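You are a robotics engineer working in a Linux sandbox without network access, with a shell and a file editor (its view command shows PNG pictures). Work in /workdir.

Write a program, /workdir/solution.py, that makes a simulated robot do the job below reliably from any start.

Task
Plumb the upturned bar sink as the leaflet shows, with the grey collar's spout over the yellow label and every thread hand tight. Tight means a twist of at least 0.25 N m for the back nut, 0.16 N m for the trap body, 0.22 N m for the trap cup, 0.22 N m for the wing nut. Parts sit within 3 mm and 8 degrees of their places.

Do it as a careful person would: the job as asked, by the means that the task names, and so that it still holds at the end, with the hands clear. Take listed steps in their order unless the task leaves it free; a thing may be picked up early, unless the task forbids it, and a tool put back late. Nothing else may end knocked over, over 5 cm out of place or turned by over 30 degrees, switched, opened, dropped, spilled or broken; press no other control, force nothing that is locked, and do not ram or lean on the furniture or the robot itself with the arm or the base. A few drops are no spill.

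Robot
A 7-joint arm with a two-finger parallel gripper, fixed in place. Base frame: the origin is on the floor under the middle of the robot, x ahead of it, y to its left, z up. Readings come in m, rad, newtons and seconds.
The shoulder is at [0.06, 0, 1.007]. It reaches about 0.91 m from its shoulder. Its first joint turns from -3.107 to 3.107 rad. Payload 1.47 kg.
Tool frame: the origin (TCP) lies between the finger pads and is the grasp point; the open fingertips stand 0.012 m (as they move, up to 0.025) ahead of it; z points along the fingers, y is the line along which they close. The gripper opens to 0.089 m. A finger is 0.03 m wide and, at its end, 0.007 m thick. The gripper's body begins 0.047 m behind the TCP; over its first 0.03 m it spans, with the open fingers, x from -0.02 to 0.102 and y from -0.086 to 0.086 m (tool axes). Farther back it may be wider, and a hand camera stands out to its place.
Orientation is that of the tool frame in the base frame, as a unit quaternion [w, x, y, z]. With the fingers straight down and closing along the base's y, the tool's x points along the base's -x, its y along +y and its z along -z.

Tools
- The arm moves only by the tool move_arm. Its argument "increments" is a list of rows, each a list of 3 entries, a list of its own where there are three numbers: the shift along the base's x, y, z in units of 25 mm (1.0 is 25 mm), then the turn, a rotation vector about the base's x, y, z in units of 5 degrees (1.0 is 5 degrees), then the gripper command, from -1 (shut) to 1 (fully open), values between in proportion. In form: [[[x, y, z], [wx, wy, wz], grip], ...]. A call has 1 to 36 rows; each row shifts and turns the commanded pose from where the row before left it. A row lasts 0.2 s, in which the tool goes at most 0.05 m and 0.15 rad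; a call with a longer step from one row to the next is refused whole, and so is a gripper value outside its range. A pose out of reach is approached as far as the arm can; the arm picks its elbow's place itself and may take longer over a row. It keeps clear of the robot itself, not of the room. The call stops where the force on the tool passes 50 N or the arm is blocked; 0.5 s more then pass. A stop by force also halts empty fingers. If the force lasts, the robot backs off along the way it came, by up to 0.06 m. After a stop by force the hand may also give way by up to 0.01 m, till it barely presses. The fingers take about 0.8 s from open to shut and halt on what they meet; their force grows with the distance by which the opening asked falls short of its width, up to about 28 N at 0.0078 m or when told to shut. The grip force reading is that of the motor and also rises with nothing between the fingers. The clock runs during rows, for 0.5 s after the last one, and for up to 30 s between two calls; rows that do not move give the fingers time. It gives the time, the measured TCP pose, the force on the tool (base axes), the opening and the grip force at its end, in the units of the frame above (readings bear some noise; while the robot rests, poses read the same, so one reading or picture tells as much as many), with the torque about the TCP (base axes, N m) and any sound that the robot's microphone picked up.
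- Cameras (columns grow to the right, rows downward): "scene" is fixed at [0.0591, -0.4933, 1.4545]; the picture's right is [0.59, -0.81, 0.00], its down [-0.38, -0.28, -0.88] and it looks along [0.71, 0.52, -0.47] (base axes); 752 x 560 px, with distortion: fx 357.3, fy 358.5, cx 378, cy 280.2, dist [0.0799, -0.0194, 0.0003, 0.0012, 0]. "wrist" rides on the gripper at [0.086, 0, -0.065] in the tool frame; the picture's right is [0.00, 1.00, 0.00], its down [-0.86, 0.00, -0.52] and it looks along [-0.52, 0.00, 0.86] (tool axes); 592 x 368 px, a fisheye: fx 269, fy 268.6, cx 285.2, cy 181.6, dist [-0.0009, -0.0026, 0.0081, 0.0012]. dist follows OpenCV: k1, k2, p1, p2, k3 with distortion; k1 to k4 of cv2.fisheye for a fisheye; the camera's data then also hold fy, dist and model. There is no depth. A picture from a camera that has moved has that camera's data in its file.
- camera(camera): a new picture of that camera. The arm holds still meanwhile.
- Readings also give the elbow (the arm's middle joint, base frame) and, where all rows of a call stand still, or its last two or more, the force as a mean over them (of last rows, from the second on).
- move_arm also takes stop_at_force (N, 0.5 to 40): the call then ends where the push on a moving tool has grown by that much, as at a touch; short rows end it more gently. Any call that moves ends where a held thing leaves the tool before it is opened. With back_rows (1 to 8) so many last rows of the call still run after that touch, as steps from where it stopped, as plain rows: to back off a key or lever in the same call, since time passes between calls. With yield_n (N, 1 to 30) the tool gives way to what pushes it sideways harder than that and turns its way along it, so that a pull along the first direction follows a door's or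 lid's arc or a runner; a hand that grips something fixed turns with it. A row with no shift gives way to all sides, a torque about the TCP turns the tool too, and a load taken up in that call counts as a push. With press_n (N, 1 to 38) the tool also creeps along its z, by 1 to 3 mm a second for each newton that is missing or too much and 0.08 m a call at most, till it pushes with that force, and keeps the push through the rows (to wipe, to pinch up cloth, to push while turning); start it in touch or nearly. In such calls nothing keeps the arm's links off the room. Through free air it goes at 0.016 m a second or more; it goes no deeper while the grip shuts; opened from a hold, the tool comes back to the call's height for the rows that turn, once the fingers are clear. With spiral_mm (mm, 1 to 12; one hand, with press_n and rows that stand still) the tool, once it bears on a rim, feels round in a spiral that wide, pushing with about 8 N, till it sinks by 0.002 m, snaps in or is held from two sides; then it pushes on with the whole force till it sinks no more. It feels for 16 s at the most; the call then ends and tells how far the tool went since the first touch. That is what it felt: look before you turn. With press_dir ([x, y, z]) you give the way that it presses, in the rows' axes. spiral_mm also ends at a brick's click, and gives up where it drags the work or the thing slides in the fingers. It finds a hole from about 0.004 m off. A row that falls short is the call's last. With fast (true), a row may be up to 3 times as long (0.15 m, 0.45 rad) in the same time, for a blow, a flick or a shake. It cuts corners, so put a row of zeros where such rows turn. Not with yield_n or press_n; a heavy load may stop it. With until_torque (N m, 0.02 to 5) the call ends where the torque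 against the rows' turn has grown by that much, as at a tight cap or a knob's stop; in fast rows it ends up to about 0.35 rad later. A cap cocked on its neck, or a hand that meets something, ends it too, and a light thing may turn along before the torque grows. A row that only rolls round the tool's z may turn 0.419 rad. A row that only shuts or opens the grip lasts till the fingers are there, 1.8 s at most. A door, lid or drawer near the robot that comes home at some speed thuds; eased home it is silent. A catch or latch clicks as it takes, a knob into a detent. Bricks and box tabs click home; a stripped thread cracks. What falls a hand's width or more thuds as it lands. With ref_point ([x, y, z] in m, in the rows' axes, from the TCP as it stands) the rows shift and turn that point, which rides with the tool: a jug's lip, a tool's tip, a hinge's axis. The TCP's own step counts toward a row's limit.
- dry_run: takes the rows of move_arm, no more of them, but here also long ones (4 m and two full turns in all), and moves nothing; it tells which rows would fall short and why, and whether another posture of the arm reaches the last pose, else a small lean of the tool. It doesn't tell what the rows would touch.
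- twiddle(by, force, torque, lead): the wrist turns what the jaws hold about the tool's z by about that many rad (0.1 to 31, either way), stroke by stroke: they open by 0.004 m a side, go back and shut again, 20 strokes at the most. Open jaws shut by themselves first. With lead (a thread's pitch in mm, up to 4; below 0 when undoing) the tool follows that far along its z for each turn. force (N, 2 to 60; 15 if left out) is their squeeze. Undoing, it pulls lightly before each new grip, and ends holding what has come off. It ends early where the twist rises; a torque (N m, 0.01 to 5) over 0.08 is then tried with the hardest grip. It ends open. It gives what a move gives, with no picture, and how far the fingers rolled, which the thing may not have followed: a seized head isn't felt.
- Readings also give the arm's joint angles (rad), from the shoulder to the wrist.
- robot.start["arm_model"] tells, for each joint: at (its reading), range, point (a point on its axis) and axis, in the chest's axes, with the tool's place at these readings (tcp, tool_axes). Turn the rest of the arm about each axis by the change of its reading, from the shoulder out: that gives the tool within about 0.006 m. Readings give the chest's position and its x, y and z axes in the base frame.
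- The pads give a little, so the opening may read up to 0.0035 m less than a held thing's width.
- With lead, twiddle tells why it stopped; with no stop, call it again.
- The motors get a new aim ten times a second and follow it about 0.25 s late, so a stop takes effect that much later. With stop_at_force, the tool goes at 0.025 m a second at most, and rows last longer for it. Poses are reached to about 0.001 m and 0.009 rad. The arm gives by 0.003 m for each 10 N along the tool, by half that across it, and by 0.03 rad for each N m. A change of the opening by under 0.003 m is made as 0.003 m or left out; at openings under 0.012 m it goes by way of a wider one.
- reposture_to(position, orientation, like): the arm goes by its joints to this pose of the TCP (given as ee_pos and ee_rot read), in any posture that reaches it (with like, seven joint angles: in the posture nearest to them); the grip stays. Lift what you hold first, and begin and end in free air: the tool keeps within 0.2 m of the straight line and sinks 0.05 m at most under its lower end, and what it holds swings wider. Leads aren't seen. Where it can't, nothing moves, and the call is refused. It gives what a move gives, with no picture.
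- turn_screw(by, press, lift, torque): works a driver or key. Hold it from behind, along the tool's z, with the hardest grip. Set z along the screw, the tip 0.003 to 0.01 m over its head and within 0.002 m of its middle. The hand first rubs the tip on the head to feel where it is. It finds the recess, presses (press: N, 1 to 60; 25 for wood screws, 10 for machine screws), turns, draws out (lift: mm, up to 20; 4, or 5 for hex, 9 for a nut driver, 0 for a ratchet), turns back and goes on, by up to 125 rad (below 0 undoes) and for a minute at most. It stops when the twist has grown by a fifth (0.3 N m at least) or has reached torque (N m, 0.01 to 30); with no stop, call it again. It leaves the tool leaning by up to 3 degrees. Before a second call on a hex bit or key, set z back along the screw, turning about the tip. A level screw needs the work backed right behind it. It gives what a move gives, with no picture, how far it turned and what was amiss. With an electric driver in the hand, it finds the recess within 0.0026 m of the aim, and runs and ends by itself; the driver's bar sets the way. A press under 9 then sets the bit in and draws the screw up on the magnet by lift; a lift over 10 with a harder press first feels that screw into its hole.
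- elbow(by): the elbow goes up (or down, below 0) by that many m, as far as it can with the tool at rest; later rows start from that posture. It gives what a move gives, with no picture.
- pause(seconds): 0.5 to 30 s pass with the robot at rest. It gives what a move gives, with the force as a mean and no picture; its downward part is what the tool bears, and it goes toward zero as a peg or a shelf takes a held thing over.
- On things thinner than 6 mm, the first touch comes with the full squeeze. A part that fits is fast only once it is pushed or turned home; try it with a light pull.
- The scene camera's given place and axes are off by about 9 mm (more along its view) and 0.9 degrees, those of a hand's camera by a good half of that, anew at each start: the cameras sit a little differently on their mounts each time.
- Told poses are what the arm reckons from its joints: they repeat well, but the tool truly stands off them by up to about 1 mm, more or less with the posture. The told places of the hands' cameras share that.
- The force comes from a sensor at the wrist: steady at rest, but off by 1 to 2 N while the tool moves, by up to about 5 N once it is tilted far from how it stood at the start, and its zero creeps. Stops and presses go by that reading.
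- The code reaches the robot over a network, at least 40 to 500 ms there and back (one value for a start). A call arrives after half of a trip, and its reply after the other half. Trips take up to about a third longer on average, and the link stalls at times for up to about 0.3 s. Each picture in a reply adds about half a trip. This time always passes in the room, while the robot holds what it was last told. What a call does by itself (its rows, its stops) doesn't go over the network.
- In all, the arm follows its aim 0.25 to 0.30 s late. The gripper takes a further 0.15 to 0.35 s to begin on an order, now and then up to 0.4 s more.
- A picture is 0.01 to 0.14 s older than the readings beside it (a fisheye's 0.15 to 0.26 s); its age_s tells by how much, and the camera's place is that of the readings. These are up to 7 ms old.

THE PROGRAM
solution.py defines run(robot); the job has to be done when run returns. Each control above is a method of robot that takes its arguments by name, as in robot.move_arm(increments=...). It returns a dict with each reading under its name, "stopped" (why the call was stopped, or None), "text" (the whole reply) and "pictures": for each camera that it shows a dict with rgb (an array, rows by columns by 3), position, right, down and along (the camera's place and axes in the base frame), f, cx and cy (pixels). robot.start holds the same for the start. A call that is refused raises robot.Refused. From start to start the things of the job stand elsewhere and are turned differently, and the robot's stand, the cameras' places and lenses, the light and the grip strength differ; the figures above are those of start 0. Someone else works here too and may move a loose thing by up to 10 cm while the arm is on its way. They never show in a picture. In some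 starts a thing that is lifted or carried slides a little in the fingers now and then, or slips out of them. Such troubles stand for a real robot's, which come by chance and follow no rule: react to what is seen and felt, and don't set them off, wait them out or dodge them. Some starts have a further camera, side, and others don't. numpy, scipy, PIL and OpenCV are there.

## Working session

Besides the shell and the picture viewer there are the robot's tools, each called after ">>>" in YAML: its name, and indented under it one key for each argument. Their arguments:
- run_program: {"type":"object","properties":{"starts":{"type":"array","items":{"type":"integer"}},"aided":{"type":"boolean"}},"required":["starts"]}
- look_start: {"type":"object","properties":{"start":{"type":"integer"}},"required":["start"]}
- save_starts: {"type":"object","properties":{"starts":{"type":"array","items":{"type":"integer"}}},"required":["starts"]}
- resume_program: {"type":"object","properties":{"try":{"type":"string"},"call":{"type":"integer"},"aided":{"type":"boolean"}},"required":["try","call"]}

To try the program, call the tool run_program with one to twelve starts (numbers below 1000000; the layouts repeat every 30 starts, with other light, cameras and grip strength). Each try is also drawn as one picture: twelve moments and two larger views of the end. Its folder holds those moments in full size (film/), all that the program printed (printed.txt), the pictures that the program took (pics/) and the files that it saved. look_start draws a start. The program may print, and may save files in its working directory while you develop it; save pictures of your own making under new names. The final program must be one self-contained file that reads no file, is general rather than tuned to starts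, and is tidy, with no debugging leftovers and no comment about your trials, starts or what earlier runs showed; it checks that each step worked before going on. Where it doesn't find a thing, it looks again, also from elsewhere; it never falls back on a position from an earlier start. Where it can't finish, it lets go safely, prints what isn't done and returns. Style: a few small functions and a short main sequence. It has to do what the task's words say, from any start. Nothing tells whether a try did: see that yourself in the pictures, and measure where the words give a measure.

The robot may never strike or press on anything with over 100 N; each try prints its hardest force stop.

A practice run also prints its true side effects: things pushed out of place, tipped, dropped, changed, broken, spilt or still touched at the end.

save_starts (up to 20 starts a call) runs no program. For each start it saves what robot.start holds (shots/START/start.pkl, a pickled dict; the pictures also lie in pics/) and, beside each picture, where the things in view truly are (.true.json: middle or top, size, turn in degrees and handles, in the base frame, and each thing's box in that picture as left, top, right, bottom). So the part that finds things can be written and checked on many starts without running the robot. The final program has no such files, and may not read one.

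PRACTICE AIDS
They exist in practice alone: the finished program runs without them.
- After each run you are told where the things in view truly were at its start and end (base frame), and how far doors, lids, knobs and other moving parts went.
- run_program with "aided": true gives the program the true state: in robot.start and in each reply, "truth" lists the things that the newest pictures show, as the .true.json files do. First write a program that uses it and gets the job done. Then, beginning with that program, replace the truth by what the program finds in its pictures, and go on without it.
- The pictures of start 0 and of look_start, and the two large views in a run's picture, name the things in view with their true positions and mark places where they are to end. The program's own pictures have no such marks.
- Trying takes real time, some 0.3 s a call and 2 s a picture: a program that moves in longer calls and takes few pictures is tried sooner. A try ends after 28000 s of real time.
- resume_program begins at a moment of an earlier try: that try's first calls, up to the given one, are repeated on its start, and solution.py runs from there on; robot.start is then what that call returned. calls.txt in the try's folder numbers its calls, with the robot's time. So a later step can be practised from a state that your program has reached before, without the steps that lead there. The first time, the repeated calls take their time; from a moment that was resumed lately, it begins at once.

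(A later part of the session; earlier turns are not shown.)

```bash
cd /workdir && cat src/5_pick.py src/6_fit.py
```

```text
# ---------------------------------------------------------------- picking up and setting down

TILTS = (0, 0.09, 0.17, 0.27, 0.38, 0.5, 0.62, 0.73, 0.84)
COLLAR_WALL = 0.006


@dataclass
class Hold:
    """A way to hold a part."""
    part: Part
    inside: np.ndarray          # the part's pose in the tool frame
    width: float                # of what is between the fingers
    opening: float              # with which they come and go
    final: bool                 # whether the part can go to its place like this
    cost: float

    @property
    def hang(self):
        """How far the fingers or the part reach from the TCP."""
        return max(0.025, norm(self.inside[:3, 3]))

    def tool(self, pos, yaw):
        """The tool pose that holds the part level at pos while the hand faces yaw."""
        tool = inv(self.inside)
        facing = tool[:2, 0] + tool[:2, 2]
        return frame(pos, yaw - np.arctan2(facing[1], facing[0])) @ tool


def pinch(part, pose, yaw, tilt, roll, side, width):
    """The tool pose that puts the fingertips at a part's flanks, just clear of the table."""
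    edge = min(0.015, 0.0025 / max(np.sin(tilt), 0.01))
    point = carry(pose, (part.grip_x, 0, part.tips)) + side * np.array([-np.sin(yaw), np.cos(yaw), 0])
    point[2] = max(point[2], TABLE + 0.0015 + edge * np.sin(tilt))
    return hand(point, yaw, tilt, roll) @ frame((0.015 - edge, 0, -tip(width - part.soft * part.squeeze)))


def directions(bench, part):
    """Yaws of the hand that suit a part, each with how far it is off the best one."""
    pose = bench.poses[part]
    if pose[2, 3] - part.origin > TABLE + 0.005:
        axis, slants = heading(bench.poses[REST]), (0, -0.12, 0.12)
    elif part.along:
        axis, slants = heading(pose), (0,) if part.upright else (0, -0.4, 0.4, -0.8, 0.8)
    else:
        return [(yaw, 0) for yaw in bench.arm.bearing(pose[:3, 3]) + np.arange(-2.8, 2.9, 0.2)]
    return [(axis + flip + slant, abs(slant)) for flip, slant in product((0, np.pi), slants)]


def holds(bench, part):
    """The ways to take a part where it lies."""
    pose = bench.poses[part]
    rolls = (0, -0.13, 0.13, -0.26, 0.26) if part.upright else (0,)
    sides = (0, -0.025, 0.025) if part is COLLAR else (0,)
    for (yaw, slant), tilt, roll, side in product(directions(bench, part), TILTS, rolls, sides):
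        width = COLLAR_WALL if side else part.width
        opening = 0.05 if slant > 0.2 else width + (0.01 if part.soft else 0.012 if part is WING_NUT else 0.015)
        final = tilt <= (0.17 if part.tips < 0 and not part.upright else 0) and slant < 0.2 and not side
        if part.upright:
            final = final and np.cos(yaw - heading(pose)) > 0
        wrist = abs(wrap(yaw - bench.arm.bearing(pose[:3, 3])))
        cost = 2 * (not final) + tilt + slant + abs(roll) + 10 * abs(side) + 0.05 * wrist
        if part is COLLAR:
            cost += 0.2 * abs(np.sin(yaw - heading(pose)))
        yield Hold(part, inv(pinch(part, pose, yaw, tilt, roll, side, width)) @ pose, width, opening, final, cost)


def over_part(hold, tool):
    """The pose from which a part is looked at before it is taken."""
    return raised(tool, hold.part.height - hold.part.tips + 0.045)


def choose_hold(bench, step, part):
    """The best hold that the arm reaches with room for the hand."""
    arm, pose, options = bench.arm, bench.poses[part], []
    but = (part, REST) if bench.gap(REST, pose[:3, 3]) < 0 else (part,)
    for hold in holds(bench, part):
        tool = pose @ inv(hold.inside)
        fingertips = np.vstack([hand_balls(width, tool) for width in (hold.opening, hold.width)])
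        fingertips = fingertips[fingertips[:, 3] < 0.005]
        if len(part.boxes) == 1 or part is WING_NUT or prism_gap(fingertips, pose, part.boxes[-1:], 1) > 0.003:
            room = bench.clearance(hand_balls(hold.opening, tool), but)
            options += [(hold.cost - 50 * min(room, 0.012), len(options), hold, tool)] * int(room > 0.002)
    for _, _, hold, tool in sorted(options):
        if (arm.reaches(tool) and arm.reaches(over_part(hold, tool)) and bench.clearance(arm.balls(tool, hold.opening), but) > 0.002
                and (part is not step.part or not hold.final or approach(bench, step, hold) is not None)):
            return hold
    raise Trouble("the hand finds no room to take it")


def pick_up(bench, step, part):
    arm = bench.arm
    hold = choose_hold(bench, step, part)
    arm.travel(over_part(hold, bench.poses[part] @ inv(hold.inside)), bench.cruise(), hold.opening)
    seen = bench.poses[part]
    bench.locate(part)
    found = bench.poses[part]
    turn = wrap(2 * (heading(found) - heading(seen))) / 2 if part.period else 0
    bench.poses[part] = frame(found[:3, 3], heading(seen) + turn) if abs(turn) < 0.3 and part.period < 4 else found
    if abs(wrap(heading(bench.poses[part]) - heading(seen))) > 0.3:
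        return pick_up(bench, step, part)
    tool = bench.poses[part] @ inv(hold.inside)
    above = raised(tool, part.height - part.tips + 0.012)
    arm.move(above)
    arm.settle(above, hold.inside[:3, 3])
    if arm.feel(tool) and arm.pose[2, 3] > tool[2, 3] + 0.002:
        raise Trouble("the fingers met something on the way down")
    arm.grip(max(hold.width - part.squeeze, 0))
    pose = bench.poses.pop(part)
    if not arm.holds or abs(arm.opening - hold.width + part.soft * part.squeeze) > 0.005:
        raise Trouble("the fingers did not close on it")
    across = hold.inside[1, 3]
    hold.inside = inv(arm.pose) @ pose
    hold.inside[1, 3] = across
    bench.held = hold


def check_hold(bench, view):
    """See how the part sits in the fingers."""
    hold, arm = bench.held, bench.arm
    if not arm.holds:
        raise Trouble("it slipped out of the fingers")
    note("hold", hold.part, arm.pose @ hold.inside)
    if hold.part.soft:
        return
    start = frame(hold.inside[:3, 3])
    outline = placed(hold.part.outline, inv(start) @ hold.inside)
    pose, share = refine([view], outline, arm.pose @ start, PLAN + [5] * (hold.part is COLLAR), (0.003, 0.0015, 0.001))
    note("plan", hold.part, pose @ inv(start) @ hold.inside, share=share, shift=1000 * (inv(arm.pose @ start) @ pose)[:3, 3])
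    if hold.part is COLLAR:
        hold.inside = inv(arm.pose) @ frame(carry(arm.pose, start[:3, 3]) - pose[:3, 3]) @ pose @ inv(start) @ hold.inside


def let_go(bench):
    bench.arm.grip(bench.held.opening)
    bench.held = None


def set_aside(bench):
    """Stand the held part on an open place, where the upright hand can take it."""
    arm, hold = bench.arm, bench.held
    if hold.part.upright and hold.final:
        bench.loose[bench.loose.index(hold.part)] = hold.part.upright
        hold.part, hold.inside = hold.part.upright, hold.inside @ frame((), 0, np.pi / 2)
    part = hold.part
    for place, turn in product(bench.open_places()[:15], (-1.05, 1.05, -1.57, 1.57)):
        goal = hold.tool(place + (0, 0, part.origin), arm.bearing(place) + turn)
        if arm.reaches(goal) and bench.clearance(arm.balls(goal, hold.opening)) > 0.01:
            break
    else:
        raise Trouble("there is no open place for it")
    height = bench.cruise(hold.hang)
    upright = hand((*place[:2], height), arm.bearing(place) + turn)
    arm.travel(upright, height)
    arm.travel(raised(goal, 0.03), height)
    check_hold(bench, bench.look())
    arm.feel(raised(goal, -0.005), 3)
    pose = arm.pose @ hold.inside
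    let_go(bench)
    bench.poses[part] = frame((*pose[:2, 3], TABLE + part.origin), heading(pose) * bool(part.period))
    arm.move(raised(arm.aim, 0.03), step=0.01)
    arm.travel(upright, height)


def fetch(bench, step):
    """Take a step's part in a hold that fits its place, by way of an open place if need be."""
    for _ in range(4):
        part = bench.form(step.part)
        if part is None:
            raise Trouble("it is not in sight")
        pick_up(bench, step, part)
        if bench.held.final and part is step.part:
            return
        set_aside(bench)
    raise Trouble("no hold fits its place")


# ---------------------------------------------------------------- fitting

FIRST_STROKE = 1.2      # turned under a light push, so that a thread catches
FORK = 0.013            # opening of the fingers astride the wing nut's wings
FORK_PLAY = 0.3
RING_PUSHES = [(1.57, 6), (0, 6), (0.8, 10), (-0.8, 10), (1.57, 18), (0, 25)]      # turn of the hand, force


def facings(bench, step):
    """Yaws in which the hand may work at a step's place, the best first."""
    sink = bench.poses[SINK]
    if step.part is WING_NUT:
        return heading(sink) + FIRST_STROKE / 2 + np.array([0, np.pi])
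    if step.post:
        return heading(sink) + np.array([0, -0.1, 0.1, -0.2, 0.2, -0.3, 0.3, -0.45, 0.45])
    return bench.arm.bearing(sink[:3, 3]) + np.array([0, 0.6, -0.6, 1.2, -1.2, 1.8])


def roomiest(bench, tools, width, stroke=0.0):
    """Of some poses, the first that the arm reaches with room for the hand and for a stroke of the wrist, or None."""
    arm = bench.arm
    tools = [tool for tool in tools if arm.reaches(tool) and arm.posture(tool)[6] + stroke < WRIST_LIMIT + 0.05]
    rooms = [min(bench.clearance(arm.balls(raised(tool, 0.005), width)), 0.006) for tool in tools]
    return tools[np.argmax(rooms)] if tools and max(rooms) > -0.002 else None


def approach(bench, step, hold):
    """The tool pose at which the held part comes to rest on its place, or None."""
    foot = bench.post(step, step.rests)
    if step.yaw is None:
        tools = [hold.tool(foot, yaw) for yaw in facings(bench, step)]
    else:
        tools = [frame(foot, heading(bench.poses[SINK]) + step.yaw) @ inv(hold.inside)]
    return roomiest(bench, tools, hold.opening, FIRST_STROKE * bool(step.turn))


def line_up(bench, step):
    """Carry the held part to just over its place. Gives the pose at which it will rest."""
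    arm, hold = bench.arm, bench.held
    goal, height = approach(bench, step, hold), bench.cruise(hold.hang)
    look = raised(goal, step.rim - step.rests + 0.045) @ frame((0 if step.post else -0.05, 0, 0))
    for pose in arm.way_up(look, height)[-1:] * bool(step.post) + [look]:
        arm.travel(pose, height)
        view = bench.look()
        bench.track_sink(view, step.mouth)
    check_hold(bench, view)
    if step.yaw is None:
        goal = hold.tool(bench.post(step, step.rests), heading(goal))
    else:
        goal = frame(bench.post(step, step.rests), heading(bench.poses[SINK]) + step.yaw) @ inv(hold.inside)
    arm.move(raised(goal, step.rim - step.rests + 0.025), step=0.015)
    above = raised(goal, step.rim - step.rests + 0.007)
    arm.move(above, step=0.01)
    arm.settle(above, hold.inside[:3, 3])
    return goal


def lower(bench, step, goal):
    """Let a rigid part down over its post, feeling for the way if it catches."""
    arm, hold = bench.arm, bench.held

    def high():
        return (arm.pose @ hold.inside)[2, 3] > step.rests + 0.002

    arm.feel(raised(goal, -0.002), step=0.002)
    if high():
        arm.send((0, 0, 0), (0, 0, 0), 8, press_n=4)
    if high() and (arm.pose @ hold.inside)[2, 3] > step.rim - 0.004:
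        arm.send((0, 0, 0), (0, 0, 0), 3, press_n=8, spiral_mm=3)
    if high():
        arm.feel(raised(arm.pose, goal[2, 3] - arm.pose[2, 3] - 0.003), 10, step=0.002)
    if high():
        raise Trouble("it does not go down over its place")
    felt = (arm.pose @ hold.inside)[:2, 3] - bench.post(step, 0)[:2]
    bench.poses[SINK] = frame(felt) @ bench.poses[SINK]


def slip_over(bench, step, goal):
    """Lay a squeezed rubber ring on the rim and let it spring round over it."""
    arm, hold = bench.arm, bench.held
    closed = hold.width - hold.part.squeeze
    arm.go(goal, step=0.003)
    for width in (0.044, 0.05, 0.054, 0.058, 0.064):
        arm.go(raised(goal, tip(width) - tip(closed)), width, still=2)


def put_on(bench, step):
    """Bring a step's part onto its post, start its thread if it has one, and let go."""
    arm = bench.arm
    fetch(bench, step)
    goal = line_up(bench, step)
    (slip_over if step.part.soft else lower)(bench, step, goal)
    if step.turn:
        foot = carry(arm.pose, bench.held.inside[:3, 3]) - arm.pose[:3, 3]
        arm.roll(FIRST_STROKE, 0.12, press_n=4, until_torque=0.15, ref_point=foot.tolist())
    bench.loose.remove(step.part)
    let_go(bench)


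def push_home(bench, step):
    """Push a part down with the fingertips until it is felt on its seat. A rubber ring is first levelled on the rim,
    and is pushed from other sides if it sticks."""
    arm, part, facing = bench.arm, step.part, heading(bench.arm.aim)
    top, wide = step.seat + part.height, step.push + 0.012
    clear = max(step.rim, top) + 0.015
    arm.move(raised(arm.aim, clear + tip(step.push) - arm.aim[2, 3]), step=0.015)
    for turn, force in RING_PUSHES if part.soft else [(0, 25), (0, 38)]:
        sides = [hand(bench.post(step, top + tip(step.push)), facing + turn - flip) for flip in (0, np.pi)]
        goal = roomiest(bench, sorted(sides, key=lambda side: abs(wrap(heading(side) - facing))), step.push)
        if goal is None:
            continue
        arm.roll(arm.posture(goal)[6] - arm.joints[6])
        if part.soft:
            arm.move(raised(goal, clear - top), step.push - 0.006, still=2)
            arm.feel(raised(goal, step.rim - top + 0.001))
        arm.move(raised(goal, step.rim - top + 0.005 if part.soft else clear - top), step.push, still=2)
        if not arm.feel(raised(goal, 0.003), force) or not part.soft:
            arm.feel(raised(goal, -0.0004 * force - 0.002), force + 10 * part.soft)
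        over = arm.pose[2, 3] - tip(arm.opening) - top
        note("push", part, arm.pose, over=1000 * over)
        if arm.go(raised(goal, clear - top), wide, step=0.015):
            arm.move(raised(goal, clear - top), step=0.015)
        if abs(over) < 0.0018:
            return
        if over < 0:
            raise Trouble("it is not on its post")
    raise Trouble("it does not go down to its seat")


def stroke(arm, step, free_run, zero):
    """Turn on to the wrist's limit: briskly for a free run, then slowly, and in small steps once the twist rises.
    Tells whether the thread is tight."""
    lead, small_steps = (step.rests - step.seat) / step.turn, 0
    if free_run > 0.2:
        arm.roll(min(free_run, WRIST_LIMIT - arm.joints[6]), 0.25, lead, until_torque=0.15)
    for _ in range(60):
        if arm.twist - zero >= step.twist:
            return True
        room = WRIST_LIMIT - arm.joints[6]
        if room < 0.05:
            break
        small_steps = 6 if arm.stopped or arm.twist - zero > 0.09 else small_steps - 1
        if small_steps > 0:
            arm.roll(0.03, still=2)
        else:
            arm.roll(min(room, 2.3), 0.065, lead, until_torque=0.08)
    return False


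def grip_again(bench, step, foot):
    """Turn the open hand back and grip a round part anew. Gives the twist that the open hand reads."""
    arm, part = bench.arm, step.part
    arm.grip(part.width + 0.013)
    arm.roll(-WRIST_LIMIT - arm.joints[6])
    goal = hand(bench.post(step, foot + part.tips + tip(part.width)), heading(arm.aim))
    arm.move(goal)
    arm.settle(goal, (0, 0, 0))
    zero = arm.twist
    arm.grip(part.width - part.squeeze)
    if not arm.holds:
        raise Trouble("it is not on its place")
    return zero


def fork_again(bench, step, foot, wings):
    """Lift the fingers off the wing nut, turn back and set them astride its wings, which lie along the yaw wings."""
    arm = bench.arm
    goal = hand(bench.post(step, foot + 0.0125 + tip(FORK)), wings)
    arm.move(frame((*arm.aim[:2, 3], goal[2, 3] + 0.013), 0) @ frame(-arm.aim[:3, 3]) @ arm.aim)
    start = (arm.joints[6] + wrap(heading(arm.pose) - wings) + WRIST_LIMIT) % np.pi - WRIST_LIMIT
    arm.roll(start - arm.joints[6])
    for slant in (0, 0.3, -0.3, 0.6, -0.6):
        turned = hand(goal[:3, 3], heading(arm.aim) if not slant else along + slant)
        along = heading(turned) - slant
        arm.move(raised(turned, 0.013), FORK, still=2)
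        zero = arm.twist
        if not arm.feel(turned) or arm.pose[2, 3] < goal[2, 3] + 0.002:
            return zero
    raise Trouble("the fingers do not go astride its wings")


def tighten(bench, step):
    """Screw a part down stroke by stroke until the wrist feels the twist asked."""
    arm, turned, wings = bench.arm, FIRST_STROKE, heading(bench.arm.pose)
    play = FORK_PLAY * (step.part is WING_NUT)
    while turned < step.turn + 10:
        foot = step.rests + (step.seat - step.rests) * min(turned / step.turn, 1)
        zero = fork_again(bench, step, foot, wings) if play else grip_again(bench, step, foot)
        start = arm.joints[6]
        tight = stroke(arm, step, step.turn - turned - 2, zero)
        turned += arm.joints[6] - start - play
        wings = heading(arm.pose) + play
        note("stroke", step.part, arm.pose, turned=turned, twist=arm.twist - zero)
        if tight:
            break
    if play:
        arm.roll(-play)
    else:
        arm.grip(step.part.width + 0.013)
    if not tight or turned < 0.75 * step.turn:
        raise Trouble("its thread does not run to a tight seat")


def recover(bench, attempt):
    """Free the hand and look at the whole table again, from other places than last time."""
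    arm = bench.arm
    arm.aim = arm.pose
    if bench.held and arm.holds:
        set_aside(bench)
    elif arm.holds:
        arm.grip(arm.opening + 0.012)
    bench.held = None
    bench.survey(0.12 * (-1) ** attempt)


def fit(bench, step):
    for attempt in range(4):
        try:
            if attempt:
                recover(bench, attempt)
            put_on(bench, step)
            break
        except Trouble as trouble:
            print(f"{step.part.name}: {trouble}")
    else:
        raise Trouble("it could not be put on")
    if step.push:
        push_home(bench, step)
    if step.turn:
        tighten(bench, step)
    bench.stack.append(([(step.post, 0, 0, 0, step.part.radius)], step.seat + step.part.height))


def run(robot):
    bench, to_do = Bench(Arm(robot)), list(STEPS)
    try:
        bench.survey()
        while to_do:
            fit(bench, to_do[0])
            note("fitted", to_do[0].part, None)
            to_do.pop(0)
    except Trouble as trouble:
        print(f"Stopped: {trouble}. Not done: {', '.join(step.part.name for step in to_do)}")
    for pose in bench.arm.way_up(bench.arm.pose, bench.cruise(0.06)):
        bench.arm.go(pose)
```

```bash
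cd /workdir && cat dev/shim.py dev/off.py dev/par.py dev/lg.py dev/ed.py dev/build.py dev/exp.py dev/start1.py; ls runs dev
```

```text
import time as _time, traceback as _tb
_T={'meta':[], 'last':{}, 'n':0, 'things':[]}
_log=open('log.txt','w')
def _w(*a):
    print(*a,file=_log); _log.flush()
def _truth(shape,pose):
    c=[t for t in _T['things'] if t['name'] in shape.name or shape.name in t['name']]
    if not c: return None
    t=min(c,key=lambda t:norm(np.array(t['centre'])-pose[:3,3]) if pose is not None else -t['centre'][2])
    return t
def _origin(t):
    c=np.array(t['centre'],float); y=np.radians(t['yaw']); u=np.array([np.cos(y),np.sin(y),0]); v=np.array([-u[1],u[0],0])
    if t['name']=='bar sink': return c-0.035*u-(0,0,0.078),y
    if t['name']=='overflow collar': return c+0.014*u-(0,0,0.009),y+np.pi
    if t['name']=='trap body': return (c-0.016*u-0.037*v,y+np.pi/2) if t['tilt']>45 else (c-0.016*v-(0,0,0.037),y+np.pi)
    return c-(0,0,t['size'][2]/2),y
def note(tag,shape,pose,**k):
    s=f"## {tag} {shape.name} "+' '.join(f'{a}={np.round(b,2)}' for a,b in k.items())
    if tag=='fitted':
        _R.camera(camera='wrist') if _T['aided'] else None
        s+=' '+' | '.join(f"{t['name']} {t['centre']} {t['yaw']} {t['tilt']}" for t in _T['things'] if t['name'] in shape.name or t['name']=='bar sink')
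        print(f"t={_T.get('time')} n={_T['n']}",s[3:])
    elif tag not in('stroke','push'):
        t=_truth(shape,pose); s+=f" at {np.round(pose[:3,3],4)} yaw {np.degrees(heading(pose)):.1f}"
        if t:
            o,y=_origin(t); s+=f" ERR {np.round(1000*(pose[:3,3]-o),1)} {np.degrees(wrap(heading(pose)-y)):.1f} tilt {t['tilt']}"
    _w(s)
class _Spy:
    def __init__(s,r): s.r=r; s.start=r.start; s.Refused=r.Refused
    def __getattr__(s,name):
        def call(**k):
            who='>'.join(f.name for f in _tb.extract_stack()[:-1] if f.name in globals() and f.name not in('run','_run','fit','put_on','fetch') or f.name in('travel','settle','survey','feel','grip','roll'))
            try: r=getattr(s.r,name)(**k)
            except s.Refused as e: _w('REFUSED',who,name,e); raise
            _T['n']+=1; _T['last']=r
            if name=='camera':
                _T['things']=r.get('truth',[]); _w(_T['n'],who,'camera')
                b=_T.get('bench'); h=b and b.held
                _T['meta'].append(dict(n=_T['n'],who=who,truth=_T['things'],mount=b and b.mount.copy(),pose=b and b.arm.pose.copy(),opening=b and b.arm.opening,white=b and b.white_point,
                    held=h and (h.part.name,h.part is LYING_BODY,h.inside.copy()),poses=b and {(k.name+('_lying' if k is LYING_BODY else '')):v.copy() for k,v in b.poses.items()}))
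                import pickle; pickle.dump(_T['meta'],open('meta.pkl','wb'))
                return r
            _T['time']=r['time']
            w,x,y,z=r['ee_rot']; R=Rotation.from_quat([x,y,z,w]).as_matrix()
            extra=[l for l in r['text'].split('\n') if l.split(':')[0] not in ('time','ee_pos','ee_rot','wrist_force','torque','opening','grip_force','joint angles','elbow','chest position','chest axes','mean force','stopped','joints allow a turn about the tool\'s z of') and l!=r['stopped']]
            _w(_T['n'],f"{r['time']}",who,name[:3],*[a for a in k if a in('press_n','spiral_mm')],r['ee_pos'],f"y{np.arctan2(R[1,0],R[0,0]):.2f} t{np.degrees(np.arccos(np.clip(-R[2,2],-1,1))):.0f} j{r['joint angles'][6]:.2f} F{r['wrist_force']} T{r['torque'][2]} o{r['opening']} g{r['grip_force']}",('STOP '+r['stopped'][:110]) if r['stopped'] else '',*extra)
            return r
        return call
_run=run
_init=Bench.__init__
def _i(s,arm): _init(s,arm); _T['bench']=s
Bench.__init__=_i
_pick=pick_up
def pick_up(bench,step,part):
    _pick(bench,step,part)
    if _T['aided']: _R.camera(camera='wrist'); note('took',bench.held.part,bench.arm.pose@bench.held.inside)
def print(*a,**k):
    import builtins
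    builtins.print(*a,**k)
    if 'file' not in k: _w('@@',*a)
def run(robot):
    global _R
    _R=_Spy(robot); _T['aided']='truth' in robot.start
    _run(_R)
# offline access to the pictures of a run
import sys,glob,json,pickle,os
sys.path.insert(0,'/workdir/dev')
from sol import *
import sol
from PIL import Image,ImageDraw
sol.note=lambda *a,**k:None
def pic(f):
    d=json.load(open(f[:-3]+'json')); d['rgb']=np.array(Image.open(f).convert('RGB')); return d
def pics(run): return [f for f in sorted(glob.glob(f'/workdir/runs/{run}/pics/*_wrist.png'),key=lambda f:int(os.path.basename(f).split('_')[0])) if '/000_' not in f]
def project(view,points):
    seen,l=carry(inv(view.pose),points),view.picture
    r=np.hypot(seen[...,0],seen[...,1])+1e-9; a=np.arctan2(r,seen[...,2]); s=a*np.polyval([*l['dist'][::-1],1.0],a**2)/r
    return np.c_[l['f']*s*seen[...,0]+l['cx'],l['fy']*s*seen[...,1]+l['cy']]
def draw(view,outs,crop=None,k=3,text='',size=200):
    px=[project(view,view.pose[:3,3]+view.rays(o[view.facing(o)])[0]) for o in outs]
    if crop is None:
        c=(px[0].min(0)+px[0].max(0))/2; crop=(int(c[0]-size/2),int(c[1]-size/2),int(c[0]+size/2),int(c[1]+size/2))
    m=Image.fromarray(view.picture['rgb']).crop(crop); m=m.resize((int(m.width*k),int(m.height*k)),Image.BICUBIC); d=ImageDraw.Draw(m)
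    for p,c in zip(px,('red','lime','cyan','yellow')):
        for x,y in (p+0.5-crop[:2])*k: d.ellipse((x-1,y-1,x+1,y+1),fill=c)
    d.text((3,3),text,fill='yellow'); return m
def save(ims,cols,out='/tmp/a.png'):
    w=max(m.width for m in ims);h=max(m.height for m in ims)
    W=Image.new('RGB',(w*cols,h*((len(ims)+cols-1)//cols)))
    for i,m in enumerate(ims): W.paste(m,(w*(i%cols),h*(i//cols)))
    W.save(out)
def meta(run):
    M=pickle.load(open(f'/workdir/runs/{run}/meta.pkl','rb')); F=pics(run)[-len(M):] if len(pics(run))>=len(M) else None
    assert F, (run,len(M),len(pics(run)))
    for m,f in zip(M,F): m['file']=f
    return M
def view(m): return View(pic(m['file']),m['mount'].copy())
def origin(t):
    c=np.array(t['centre'],float); y=np.radians(t['yaw']); u=np.array([np.cos(y),np.sin(y),0]); v=np.array([-u[1],u[0],0])
    if t['name']=='bar sink': return frame(c-0.035*u-(0,0,0.078),y)
    if t['name']=='overflow collar': return frame(c+0.014*u-(0,0,0.009),y+np.pi)
    if t['name']=='trap body': return frame(c-0.016*u-0.037*v+(0,0,0.003),y+np.pi/2) if t['tilt']>45 else frame(c-0.016*v-(0,0,0.037),y+np.pi)
    return frame(c-(0,0,t['size'][2]/2),y)
def true(m,name,near=None):
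    c=[t for t in m['truth'] if t['name'] in name]
    if not c: return None,None
    t=min(c,key=lambda t:norm(np.array(t['centre'])-near) if near is not None else 0); return origin(t),t
def part_of(held):
    name,lying,_=held
    return LYING_BODY if lying else BODY if name=='trap body' else next(p for p in SEARCH_ORDER if p.name==name)
# fit the radii and heights of a part's circles to all recorded pictures
import sys; sys.path.insert(0,'/workdir/dev')
from off import *
np.set_printoptions(precision=1,suppress=True,linewidth=200)
def samples(part,runs):
    S=[]
    for r in runs:
        M=meta(r)
        for i,m in enumerate(M):
            if m['held'] and part_of(m['held']) is part: est=m['pose']@m['held'][2]; kind='took' if m['who']=='pick_up' else 'hand'
            elif m['who'].endswith('pick_up>pick_up') and i+1<len(M) and M[i+1]['held'] and part_of(M[i+1]['held']) is part: est=M[i+1]['pose']@M[i+1]['held'][2]; kind='hover'
            else: continue
            T,t=true(m,part.name,est[:3,3])
            if T is None or (t['tilt']>1 and part is not LYING_BODY) or norm((T-est)[:3,3])>0.004: continue
            if kind=='hand': T[2,3]=est[2,3]
            else: T[2,3]=(RAILS if T[2,3]>0.75 else TABLE) if part is not LYING_BODY else 0.768
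            S.append((kind,view(m),T))
    return S
def build(spec,th): return np.vstack([circle(th[2*k],th[2*k+1],s[2]) for k,s in enumerate(spec)])
def fit(S,spec,extra=None,prior=0.002):
    th0=np.array([s[:2] for s in spec],float).ravel(); th=th0.copy(); off=np.zeros((len(S),2))
    for reach in (0.0015,0.001,0.0008,0.0008):
        o=build(spec,th); found=[v.edges(placed(o,frame(d)@T),reach) for (k,v,T),d in zip(S,off)]
        def res(x,split=False):
            o=build(spec,x[:len(th)]); D=x[len(th):].reshape(-1,2); out=[]
            for (k,v,T),d,(pl,ok) in zip(S,D,found):
                seen=carry(inv(v.pose)@frame(d)@T,o[:,:3]); e=v.picture['f']*np.sum(pl*seen,1)/norm(seen,axis=1)
                out.append(np.where(ok,e,np.nan) if split else e[ok])
            return out if split else np.concatenate(out+[D.ravel()/0.0007*0.7,(x[:len(th)]-th0)/prior*0.5])
        x=least_squares(res,np.r_[th,off.ravel()],loss='cauchy',f_scale=0.5,x_scale=0.001,max_nfev=12).x; th=x[:len(th)]; off=x[len(th):].reshape(-1,2)
    E=np.array(res(x,True)); kinds=np.array([s[0] for s in S])
    for k,s in enumerate(spec): print('   ',s,'->',np.round(th[2*k:2*k+2]*1000,2).tolist(),{kd:round(float(np.mean(abs(E[kinds==kd,60*k:60*k+60])<0.6)),2) for kd in ('hover','took','hand') if (kinds==kd).any()})
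    return build(spec,th)
def bias(S,o,free=[0,1],reaches=(0.002,0.0013,0.001)):
    for kd in ('hover','took','hand'):
        e=[]
        for k,v,T in S:
            if k!=kd: continue
            q,sh=refine([v],o,T,free,reaches); tool=v.pose[:3,0]; ax=np.array([np.cross(tool,(0,0,1))*-1,tool,(0,0,1)]); ax[0]=unit(ax[0])
            e.append(np.r_[1000*ax@(q-T)[:3,3],100*sh])
        if e: print('      ',kd,len(e),np.mean(e,0),'sd',np.std(e,0))
# compact view of a log: lg.py run from to [grep-out regex]
import sys,re
run,a,b=sys.argv[1],int(sys.argv[2]),int(sys.argv[3]); skip=sys.argv[4] if len(sys.argv)>4 else None
n=0
for l in open(f'/workdir/runs/{run}/log.txt'):
    m=re.match(r'(\d+) ',l)
    if m: n=int(m.group(1))
    if a<=n<=b and not(skip and re.search(skip,l)):
        l=re.sub(r'^(\d+) [\d.]+ ',r'\1 ',l); l=l.replace(' mov','').replace(', ',' ').replace('stopped in row','row').replace('; the commanded pose is now the measured one','')
        l=re.sub(r'the force on the tool changed.*','force',l); l=re.sub(r'the torque.*','torque',l); l=re.sub(r'(?<![\d])0\.(\d)',r'.\1',l)
        print(l.rstrip()[:190])
def sub(f,a,b):
    f='/workdir/'+f; s=open(f).read(); assert s.count(a)==1,(f,a,s.count(a)); open(f,'w').write(s.replace(a,b))
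def between(f,a,b,new):
    f='/workdir/'+f; s=open(f).read(); i=s.index(a); j=s.index(b,i+1) if b else len(s); open(f,'w').write(s[:i]+new+s[j:])
import glob,sys
s=''.join(open(f).read() for f in sorted(glob.glob('/workdir/src/[0-9]_*.py')))
open('/workdir/dev/sol.py','w').write(s)
if len(sys.argv)>1:
    for f in sys.argv[2:]: s+='\n\n'+open(f).read()
    open('/workdir/solution.py','w').write(s)
# experiment harness: appended after shim.py; defines X(robot) -> arm, and truth()
def X(robot,width):
    global _R
    robot.start.setdefault('arm_model',START1['arm_model'])
    _R=_Spy(robot); _T['aided']=True; arm=Arm(_R); arm.width=width; return arm
def truth(*names):
    for t in _R.camera(camera='wrist').get('truth',[]):
        if t['name'] in names: _w('   TRUTH',t['name'],t['centre'],t['yaw'],t['tilt'])
START1={'arm_model': {'at': [-0.60406, -0.50684, 0.27, 2.11569, 0.1302, 1.51774, 2.76757],
               'axis': [[0.0, 0.0, 1.0], [0.568, 0.8231, 0.0], [-0.3996, 0.2757, 0.8743], [0.3555, 0.9257, -0.1295], [0.9297, -0.3645, -0.053], [0.365, 0.931, 0.0002], [0.0002, 0.0001, -1.0]],
               'point': [[0.06, 0.0, 0.0], [0.06, 0.0, 0.0], [-0.0571, 0.0808, 0.2562], [-0.0127, 0.0672, 0.2807], [0.3132, -0.0498, 0.3393], [0.3132, -0.0498, 0.3393], [0.3839, -0.0775, 0.2423]],
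               'range': [[-3.05433, 3.05433], [-2.02458, 2.05949], [-3.05433, 3.05433], [-0.05236, 3.15905], [-3.05433, 3.05433], [-1.65806, 3.10669], [-3.05433, 3.05433]],
               'slides': [False, False, False, False, False, False, False],
               'tcp': [0.384, -0.0775, 0.0925],
               'tool_axes': [[-1.0, -0.0003, -0.0002], [-0.0003, 1.0, 0.0001], [0.0002, 0.0001, -1.0]]},
 'chest axes': [[1.0, 0.0004, 0.0], [-0.0004, 1.0, 0.0], [0.0, 0.0, 1.0]],
 'chest position': [-0.0001, -0.0002, 1.007]}
dev:
ba.py
base.py
build.py
cal.pkl
cam.py
d1.npy
d1b.npy
data.py
ed.py
exp.py
head.py
kin.py
lay.py
leaf.py
lg.py
m2.py
m3.py
meas.py
off.py
par.py
sheet.py
shim.py
sol.py
start1.py
t.py
t1.py
t2.py
t3.py
t4.py
t5.py
t6.py
t7.py
t8.py
tab.py
v0.py
v1.py
vis.py

runs:
002_start1
004_start1
005_start1
006_start1
007_start1
008_start1
009_start1
010_start1
011_start1
012_start1
013_start1
014_start1
015_start1
016_start1
017_start1
018_start1
019_start1
020_start1
021_start1
022_start1
023_start1
024_start1
025_start1
026_start1
027_start1
028_start30
028_start32
028_start33
028_start37
028_start38
028_start41
028_start45
028_start47
028_start51
028_start55
028_start58
028_start59
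029_start60
029_start61
029_start68
029_start80
030_start61
031_start61
032_start102
032_start108
032_start110
032_start115
032_start117
032_start90
032_start91
032_start94
```

View /workdir/start0/pics/000_scene.png

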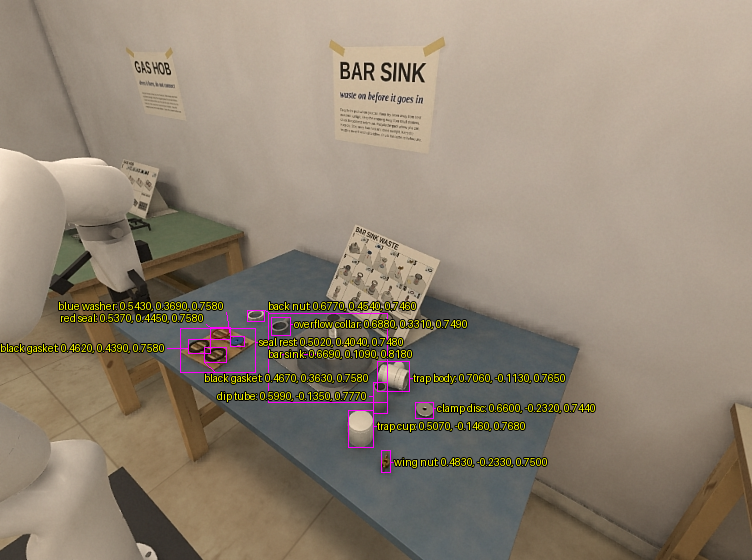

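```bash
cd /workdir && ls runs/032_start108 runs/032_start108/film; cat runs/032_start*/printed.txt | cut -c1-220 | head -120
```

```text
runs/032_start108:
calls.txt
film
film.png
log.txt
meta.pkl
pics
printed.txt
solution.py

runs/032_start108/film:
00_0s.png
01_36s.png
02_72s.png
03_99s.png
04_141s.png
05_198s.png
06_278s.png
07_384s.png
08_526s.png
09_615s.png
10_719s.png
11_839s.png
t=128.7 n=76 fitted blue washer  bar sink [0.477, 0.195, 0.818] -90.0 0 | blue washer [0.477, 0.085, 0.746] 88.0 0
clamp disc: the fingers did not close on it
t=236.7 n=139 fitted clamp disc  bar sink [0.477, 0.195, 0.818] -90.0 0 | clamp disc [0.477, 0.086, 0.752] 133.0 0
t=513.0 n=276 fitted wing nut  bar sink [0.477, 0.195, 0.818] -90.0 0 | wing nut [0.477, 0.085, 0.767] -56.0 0
t=622.1 n=337 fitted lower black gasket  bar sink [0.477, 0.195, 0.818] -90.0 0 | black gasket [0.476, 0.499, 0.758] -86.0 0 | black gasket [0.478, 0.231, 0.842] -161.0 0
t=669.6 n=364 fitted overflow collar  bar sink [0.477, 0.195, 0.818] -90.0 0 | overflow collar [0.477, 0.244, 0.854] -89.0 0
t=741.8 n=408 fitted upper black gasket  bar sink [0.477, 0.195, 0.818] -90.0 0 | black gasket [0.476, 0.23, 0.865] -153.0 0 | black gasket [0.478, 0.231, 0.842] -161.0 0
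t=893.2 n=479 fitted back nut  bar sink [0.477, 0.195, 0.818] -90.0 0 | back nut [0.477, 0.23, 0.874] 87.0 0
t=1080.2 n=572 fitted trap body  bar sink [0.477, 0.195, 0.818] -90.0 0 | trap body [0.461, 0.23, 0.92] 92.0 0
Stopped: it does not go down to its seat. Not done: red seal, dip tube, trap cup
blue washer: it does not go down over its place
t=168.7 n=134 fitted blue washer  bar sink [0.561, 0.159, 0.818] -90.0 0 | blue washer [0.56, 0.049, 0.746] 26.0 0
t=204.7 n=162 fitted clamp disc  bar sink [0.561, 0.159, 0.818] -90.0 0 | clamp disc [0.56, 0.05, 0.752] 68.0 0
t=382.1 n=273 fitted wing nut  bar sink [0.561, 0.159, 0.818] -90.0 0 | wing nut [0.561, 0.049, 0.767] -68.0 0
t=465.9 n=334 fitted lower black gasket  bar sink [0.561, 0.16, 0.818] -90.0 0 | black gasket [0.5, 0.438, 0.758] -90.0 0 | black gasket [0.562, 0.195, 0.842] -157.0 0
t=541.1 n=388 fitted overflow collar  bar sink [0.561, 0.16, 0.818] -90.0 0 | overflow collar [0.561, 0.208, 0.854] -89.0 0
t=625.4 n=453 fitted upper black gasket  bar sink [0.561, 0.16, 0.818] -90.0 0 | black gasket [0.561, 0.195, 0.866] -157.0 1 | black gasket [0.562, 0.195, 0.842] -157.0 0
t=789.0 n=558 fitted back nut  bar sink [0.56, 0.159, 0.818] -90.0 0 | back nut [0.56, 0.194, 0.874] -150.0 0
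trap body: the hand did not get through (stopped in row 5: the arm was blocked; the commanded pose is now the measured one)
trap body: the hand did not get through (stopped in row 5: the arm was blocked; the commanded pose is now the measured one)
trap body: the hand did not get through (stopped in row 5: the arm was blocked; the commanded pose is now the measured one)
trap body: the hand did not get through (stopped in row 4: the held thing left the tool; the commanded pose is now the measured one)
Stopped: it could not be put on. Not done: trap body, red seal, dip tube, trap cup
t=102.4 n=78 fitted blue washer  bar sink [0.51, 0.205, 0.818] -97.0 0 | blue washer [0.501, 0.119, 0.746] 91.0 0
clamp disc: it does not go down over its place
t=211.9 n=161 fitted clamp disc  bar sink [0.51, 0.205, 0.818] -97.0 0 | clamp disc [0.497, 0.095, 0.752] -21.0 9
Stopped: the fingers do not go astride its wings. Not done: wing nut, lower black gasket, overflow collar, upper black gasket, back nut, trap body, red seal, dip tube, trap cup
t=123.9 n=84 fitted blue washer  bar sink [0.577, 0.195, 0.818] -90.0 0 | blue washer [0.577, 0.086, 0.746] 93.0 0
t=157.1 n=106 fitted clamp disc  bar sink [0.577, 0.195, 0.818] -90.0 0 | clamp disc [0.577, 0.085, 0.752] -94.0 0
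Stopped: the fingers do not go astride its wings. Not done: wing nut, lower black gasket, overflow collar, upper black gasket, back nut, trap body, red seal, dip tube, trap cup
t=127.8 n=76 fitted blue washer  bar sink [0.537, 0.201, 0.818] -90.0 0 | blue washer [0.539, 0.092, 0.746] 95.0 0
t=166.6 n=99 fitted clamp disc  bar sink [0.537, 0.201, 0.818] -90.0 0 | clamp disc [0.538, 0.092, 0.752] -1.0 0
Stopped: the fingers do not go astride its wings. Not done: wing nut, lower black gasket, overflow collar, upper black gasket, back nut, trap body, red seal, dip tube, trap cup
t=124.6 n=88 fitted blue washer  bar sink [0.669, 0.109, 0.818] 85.0 0 | blue washer [0.679, 0.219, 0.746] -104.0 0
clamp disc: the hand did not get through (stopped in row 2: the held thing left the tool; the commanded pose is now the measured one)
t=231.6 n=164 fitted clamp disc  bar sink [0.669, 0.109, 0.818] 85.0 0 | clamp disc [0.679, 0.218, 0.752] -22.0 0
Stopped: the fingers do not go astride its wings. Not done: wing nut, lower black gasket, overflow collar, upper black gasket, back nut, trap body, red seal, dip tube, trap cup
t=99.1 n=75 fitted blue washer  bar sink [0.474, 0.238, 0.818] -89.0 0 | blue washer [0.476, 0.128, 0.746] 90.0 0
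t=137.6 n=105 fitted clamp disc  bar sink [0.474, 0.238, 0.818] -89.0 0 | clamp disc [0.475, 0.128, 0.752] 134.0 0
t=316.2 n=211 fitted wing nut  bar sink [0.473, 0.238, 0.818] -89.0 0 | wing nut [0.475, 0.128, 0.767] -65.0 0
t=365.7 n=247 fitted lower black gasket  bar sink [0.473, 0.238, 0.818] -89.0 0 | black gasket [0.402, 0.537, 0.758] -91.0 0 | black gasket [0.473, 0.272, 0.842] -150.0 0
t=447.7 n=301 fitted overflow collar  bar sink [0.473, 0.238, 0.818] -89.0 0 | overflow collar [0.473, 0.286, 0.854] -88.0 0
t=554.3 n=375 fitted upper black gasket  bar sink [0.473, 0.237, 0.818] -89.0 0 | black gasket [0.473, 0.272, 0.865] -154.0 0 | black gasket [0.473, 0.272, 0.842] -150.0 0
t=708.1 n=472 fitted back nut  bar sink [0.473, 0.237, 0.818] -89.0 0 | back nut [0.472, 0.272, 0.874] 165.0 0
trap body: it is not where it was seen
trap body: the hand finds no room to take it
trap body: it is not where it was seen
trap body: the hand finds no room to take it
Stopped: it could not be put on. Not done: trap body, red seal, dip tube, trap cup
t=118.9 n=80 fitted blue washer  bar sink [0.51, 0.199, 0.818] -88.0 0 | blue washer [0.514, 0.089, 0.746] 92.0 0
t=165.2 n=112 fitted clamp disc  bar sink [0.51, 0.199, 0.818] -88.0 0 | clamp disc [0.514, 0.09, 0.752] 156.0 0
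t=416.4 n=249 fitted wing nut  bar sink [0.51, 0.199, 0.818] -88.0 0 | wing nut [0.514, 0.09, 0.767] -65.0 0
t=516.4 n=310 fitted lower black gasket  bar sink [0.51, 0.2, 0.818] -88.0 0 | black gasket [0.417, 0.499, 0.758] -97.0 0 | black gasket [0.51, 0.235, 0.842] -157.0 0
t=602.6 n=364 fitted overflow collar  bar sink [0.51, 0.2, 0.818] -88.0 0 | overflow collar [0.507, 0.249, 0.854] -79.0 0
t=662.5 n=402 fitted upper black gasket  bar sink [0.51, 0.2, 0.818] -88.0 0 | black gasket [0.51, 0.234, 0.865] -143.0 0 | black gasket [0.51, 0.235, 0.842] -157.0 0
back nut: the hand did not get through (stopped in row 2: the held thing left the tool; the commanded pose is now the measured one)
t=907.7 n=546 fitted back nut  bar sink [0.51, 0.199, 0.818] -88.0 0 | back nut [0.509, 0.234, 0.874] 96.0 0
trap body: it is not where it was seen
trap body: the hand finds no room to take it
trap body: it is not where it was seen
trap body: the hand finds no room to take it
Stopped: it could not be put on. Not done: trap body, red seal, dip tube, trap cup
```

```bash
cd /workdir && python3 dev/lg.py 032_start108 558 610 'look_round|survey' | head -70
```

```text
558 note camera
@@ t=789.0 n=558 fitted back nut  bar sink [.56 .159 .818] -90.0 0 | back nut [.56 .194 .874] -150.0 0
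## fitted back nut  bar sink [.56 .159 .818] -90.0 0 | back nut [.56 .194 .874] -150.0 0
559 pick_up>pick_up>travel [.5598 .1929 .9603] y2.86 t0 j-2.42 F[.1 .2 -.4] T.01 o.0695 g.1
560 pick_up>pick_up>travel rep [.6148 -.0792 .9605] y-.59 t0 j.43 F[.3 .2 .0] T.02 o.0695 g.2
561 pick_up>pick_up>travel [.6268 -.0811 .9609] y-.59 t0 j.43 F[-.1 .0 .2] T.02 o.0605 g.0
562 pick_up>pick_up>travel [.6274 -.0809 .8657] y-.59 t0 j.43 F[.0 .0 .3] T.02 o.0605 g.0
563 pick_up>pick_up>travel [.6271 -.081 .8656] y-.59 t0 j.43 F[.0 .0 .0] T.02 o.0605 g.0
564 pick_up>pick_up camera
## locate trap body score=.54 share=.6 at [ .5664 -.0391  .768 ] yaw -35.0 ERR [-1.4 -1.5  3. ] -.0 tilt 90
565 pick_up>pick_up [.6283 -.0828 .8321] y-.61 t0 j.45 F[.2 .0 .1] T.02 o.0605 g.0
566 pick_up>pick_up>settle [.6294 -.0825 .8324] y-.61 t0 j.45 F[.3 -.1 .1] T.02 o.0605 g.1
567 pick_up>pick_up>settle [.6283 -.0829 .8327] y-.61 t0 j.45 F[.0 -.2 .3] T.02 o.0605 g.0
568 pick_up>pick_up>settle [.6295 -.0825 .8325] y-.61 t0 j.45 F[.0 -.2 .1] T.02 o.0605 g.0
569 pick_up>pick_up>settle [.6282 -.0828 .8325] y-.61 t0 j.45 F[.1 -.1 .2] T.02 o.0605 g.0
570 pick_up>pick_up>feel [.6286 -.0826 .7801] y-.61 t0 j.45 F[.2 .0 .2] T.02 o.0605 g.0
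571 pick_up>pick_up>grip [.6286 -.0826 .7802] y-.61 t0 j.45 F[.1 -.2 .3] T.02 o.0436 g22.8
572 pick_up camera
## took trap body  at [ .5664 -.0392  .768 ] yaw -35.0 ERR [-.9 -1.2  3. ] -1.0 tilt 90
573 set_aside>travel [.628 -.0823 1.0127] y-.61 t0 j.45 F[-.1 -.2 .3] T.01 o.0436 g23.4
574 set_aside>travel [.6139 -.0801 1.012] y-.61 t0 j.45 F[.1 -.1 -.5] T.02 o.0436 g23.4
575 set_aside>travel rep [.5398 -.1799 1.0127] y-1.41 t0 j1.04 F[.2 -.2 -.5] T.02 o.0436 g23.2
576 set_aside>travel [.5398 -.1799 1.0125] y-1.41 t0 j1.04 F[.2 -.1 -.5] T.02 o.0436 g23.3
577 set_aside>travel rep [.5384 -.1674 1.0131] y.00 t90 j2.43 F[.3 -.3 .1] T.0 o.0436 g22.3
578 set_aside>travel [.5392 -.1675 .8576] y-2.60 t90 j2.75 F[.1 -.3 -.2] T.02 o.0436 g23.4 STOP row 5: the arm was blocked the wrist leant on something up to 14 N stops so far: 1
@@ trap body: the hand did not get through (row 5: the arm was blocked)
579 recover>set_aside>travel [.5389 -.1683 1.0124] y-2.28 t90 j2.44 F[.1 -.1 -.3] T.02 o.0436 g23.4  stops so far: 1
580 recover>set_aside>travel rep [.5403 -.1798 1.0131] y-1.41 t0 j1.05 F[-.1 -.1 -.4] T.02 o.0436 g23.1  stops so far: 1
581 recover>set_aside>travel [.5403 -.1798 1.0129] y-1.41 t0 j1.05 F[.0 -.3 -.5] T.02 o.0436 g23.0  stops so far: 1
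582 recover>set_aside>travel rep [.5386 -.1677 1.0132] y.00 t90 j2.44 F[.0 -.1 .2] T.02 o.0436 g23.3  stops so far: 1
583 recover>set_aside>travel [.5389 -.1681 .8576] y2.97 t90 j2.76 F[.3 .0 -.2] T-.01 o.0436 g23.4 STOP row 5: the arm was blocked the wrist leant on something up to 20 N stops so far: 2
@@ trap body: the hand did not get through (row 5: the arm was blocked)
584 recover>set_aside>travel [.5376 -.1682 1.0128] y3.08 t90 j2.44 F[.2 -.2 -.3] T.0 o.0436 g22.9  stops so far: 2
585 recover>set_aside>travel rep [.5402 -.1798 1.0131] y-1.41 t0 j1.05 F[.1 .1 -.4] T.02 o.0436 g22.8  stops so far: 2
586 recover>set_aside>travel [.5402 -.1798 1.0128] y-1.41 t0 j1.05 F[.3 .0 -.6] T.02 o.0436 g23.4  stops so far: 2
587 recover>set_aside>travel rep [.5382 -.1673 1.0129] y.00 t90 j2.44 F[.1 .1 .2] T.01 o.0436 g23.3  stops so far: 2
588 recover>set_aside>travel [.5385 -.1684 .8556] y2.43 t90 j2.75 F[.3 .2 .1] T-.02 o.0436 g23.3 STOP row 5: the arm was blocked the wrist leant on something up to 19 N stops so far: 3
@@ trap body: the hand did not get through (row 5: the arm was blocked)
589 recover>set_aside>travel [.5381 -.1681 1.0128] y.00 t90 j2.44 F[.0 -.4 .6] T.05 o.0343 g.0 STOP row 4: the held thing left the tool heard: thud stops so far: 3
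@@ trap body: the hand did not get through (row 4: the held thing left the tool)
@@ Stopped: it could not be put on. Not done: trap body red seal dip tube trap cup
```

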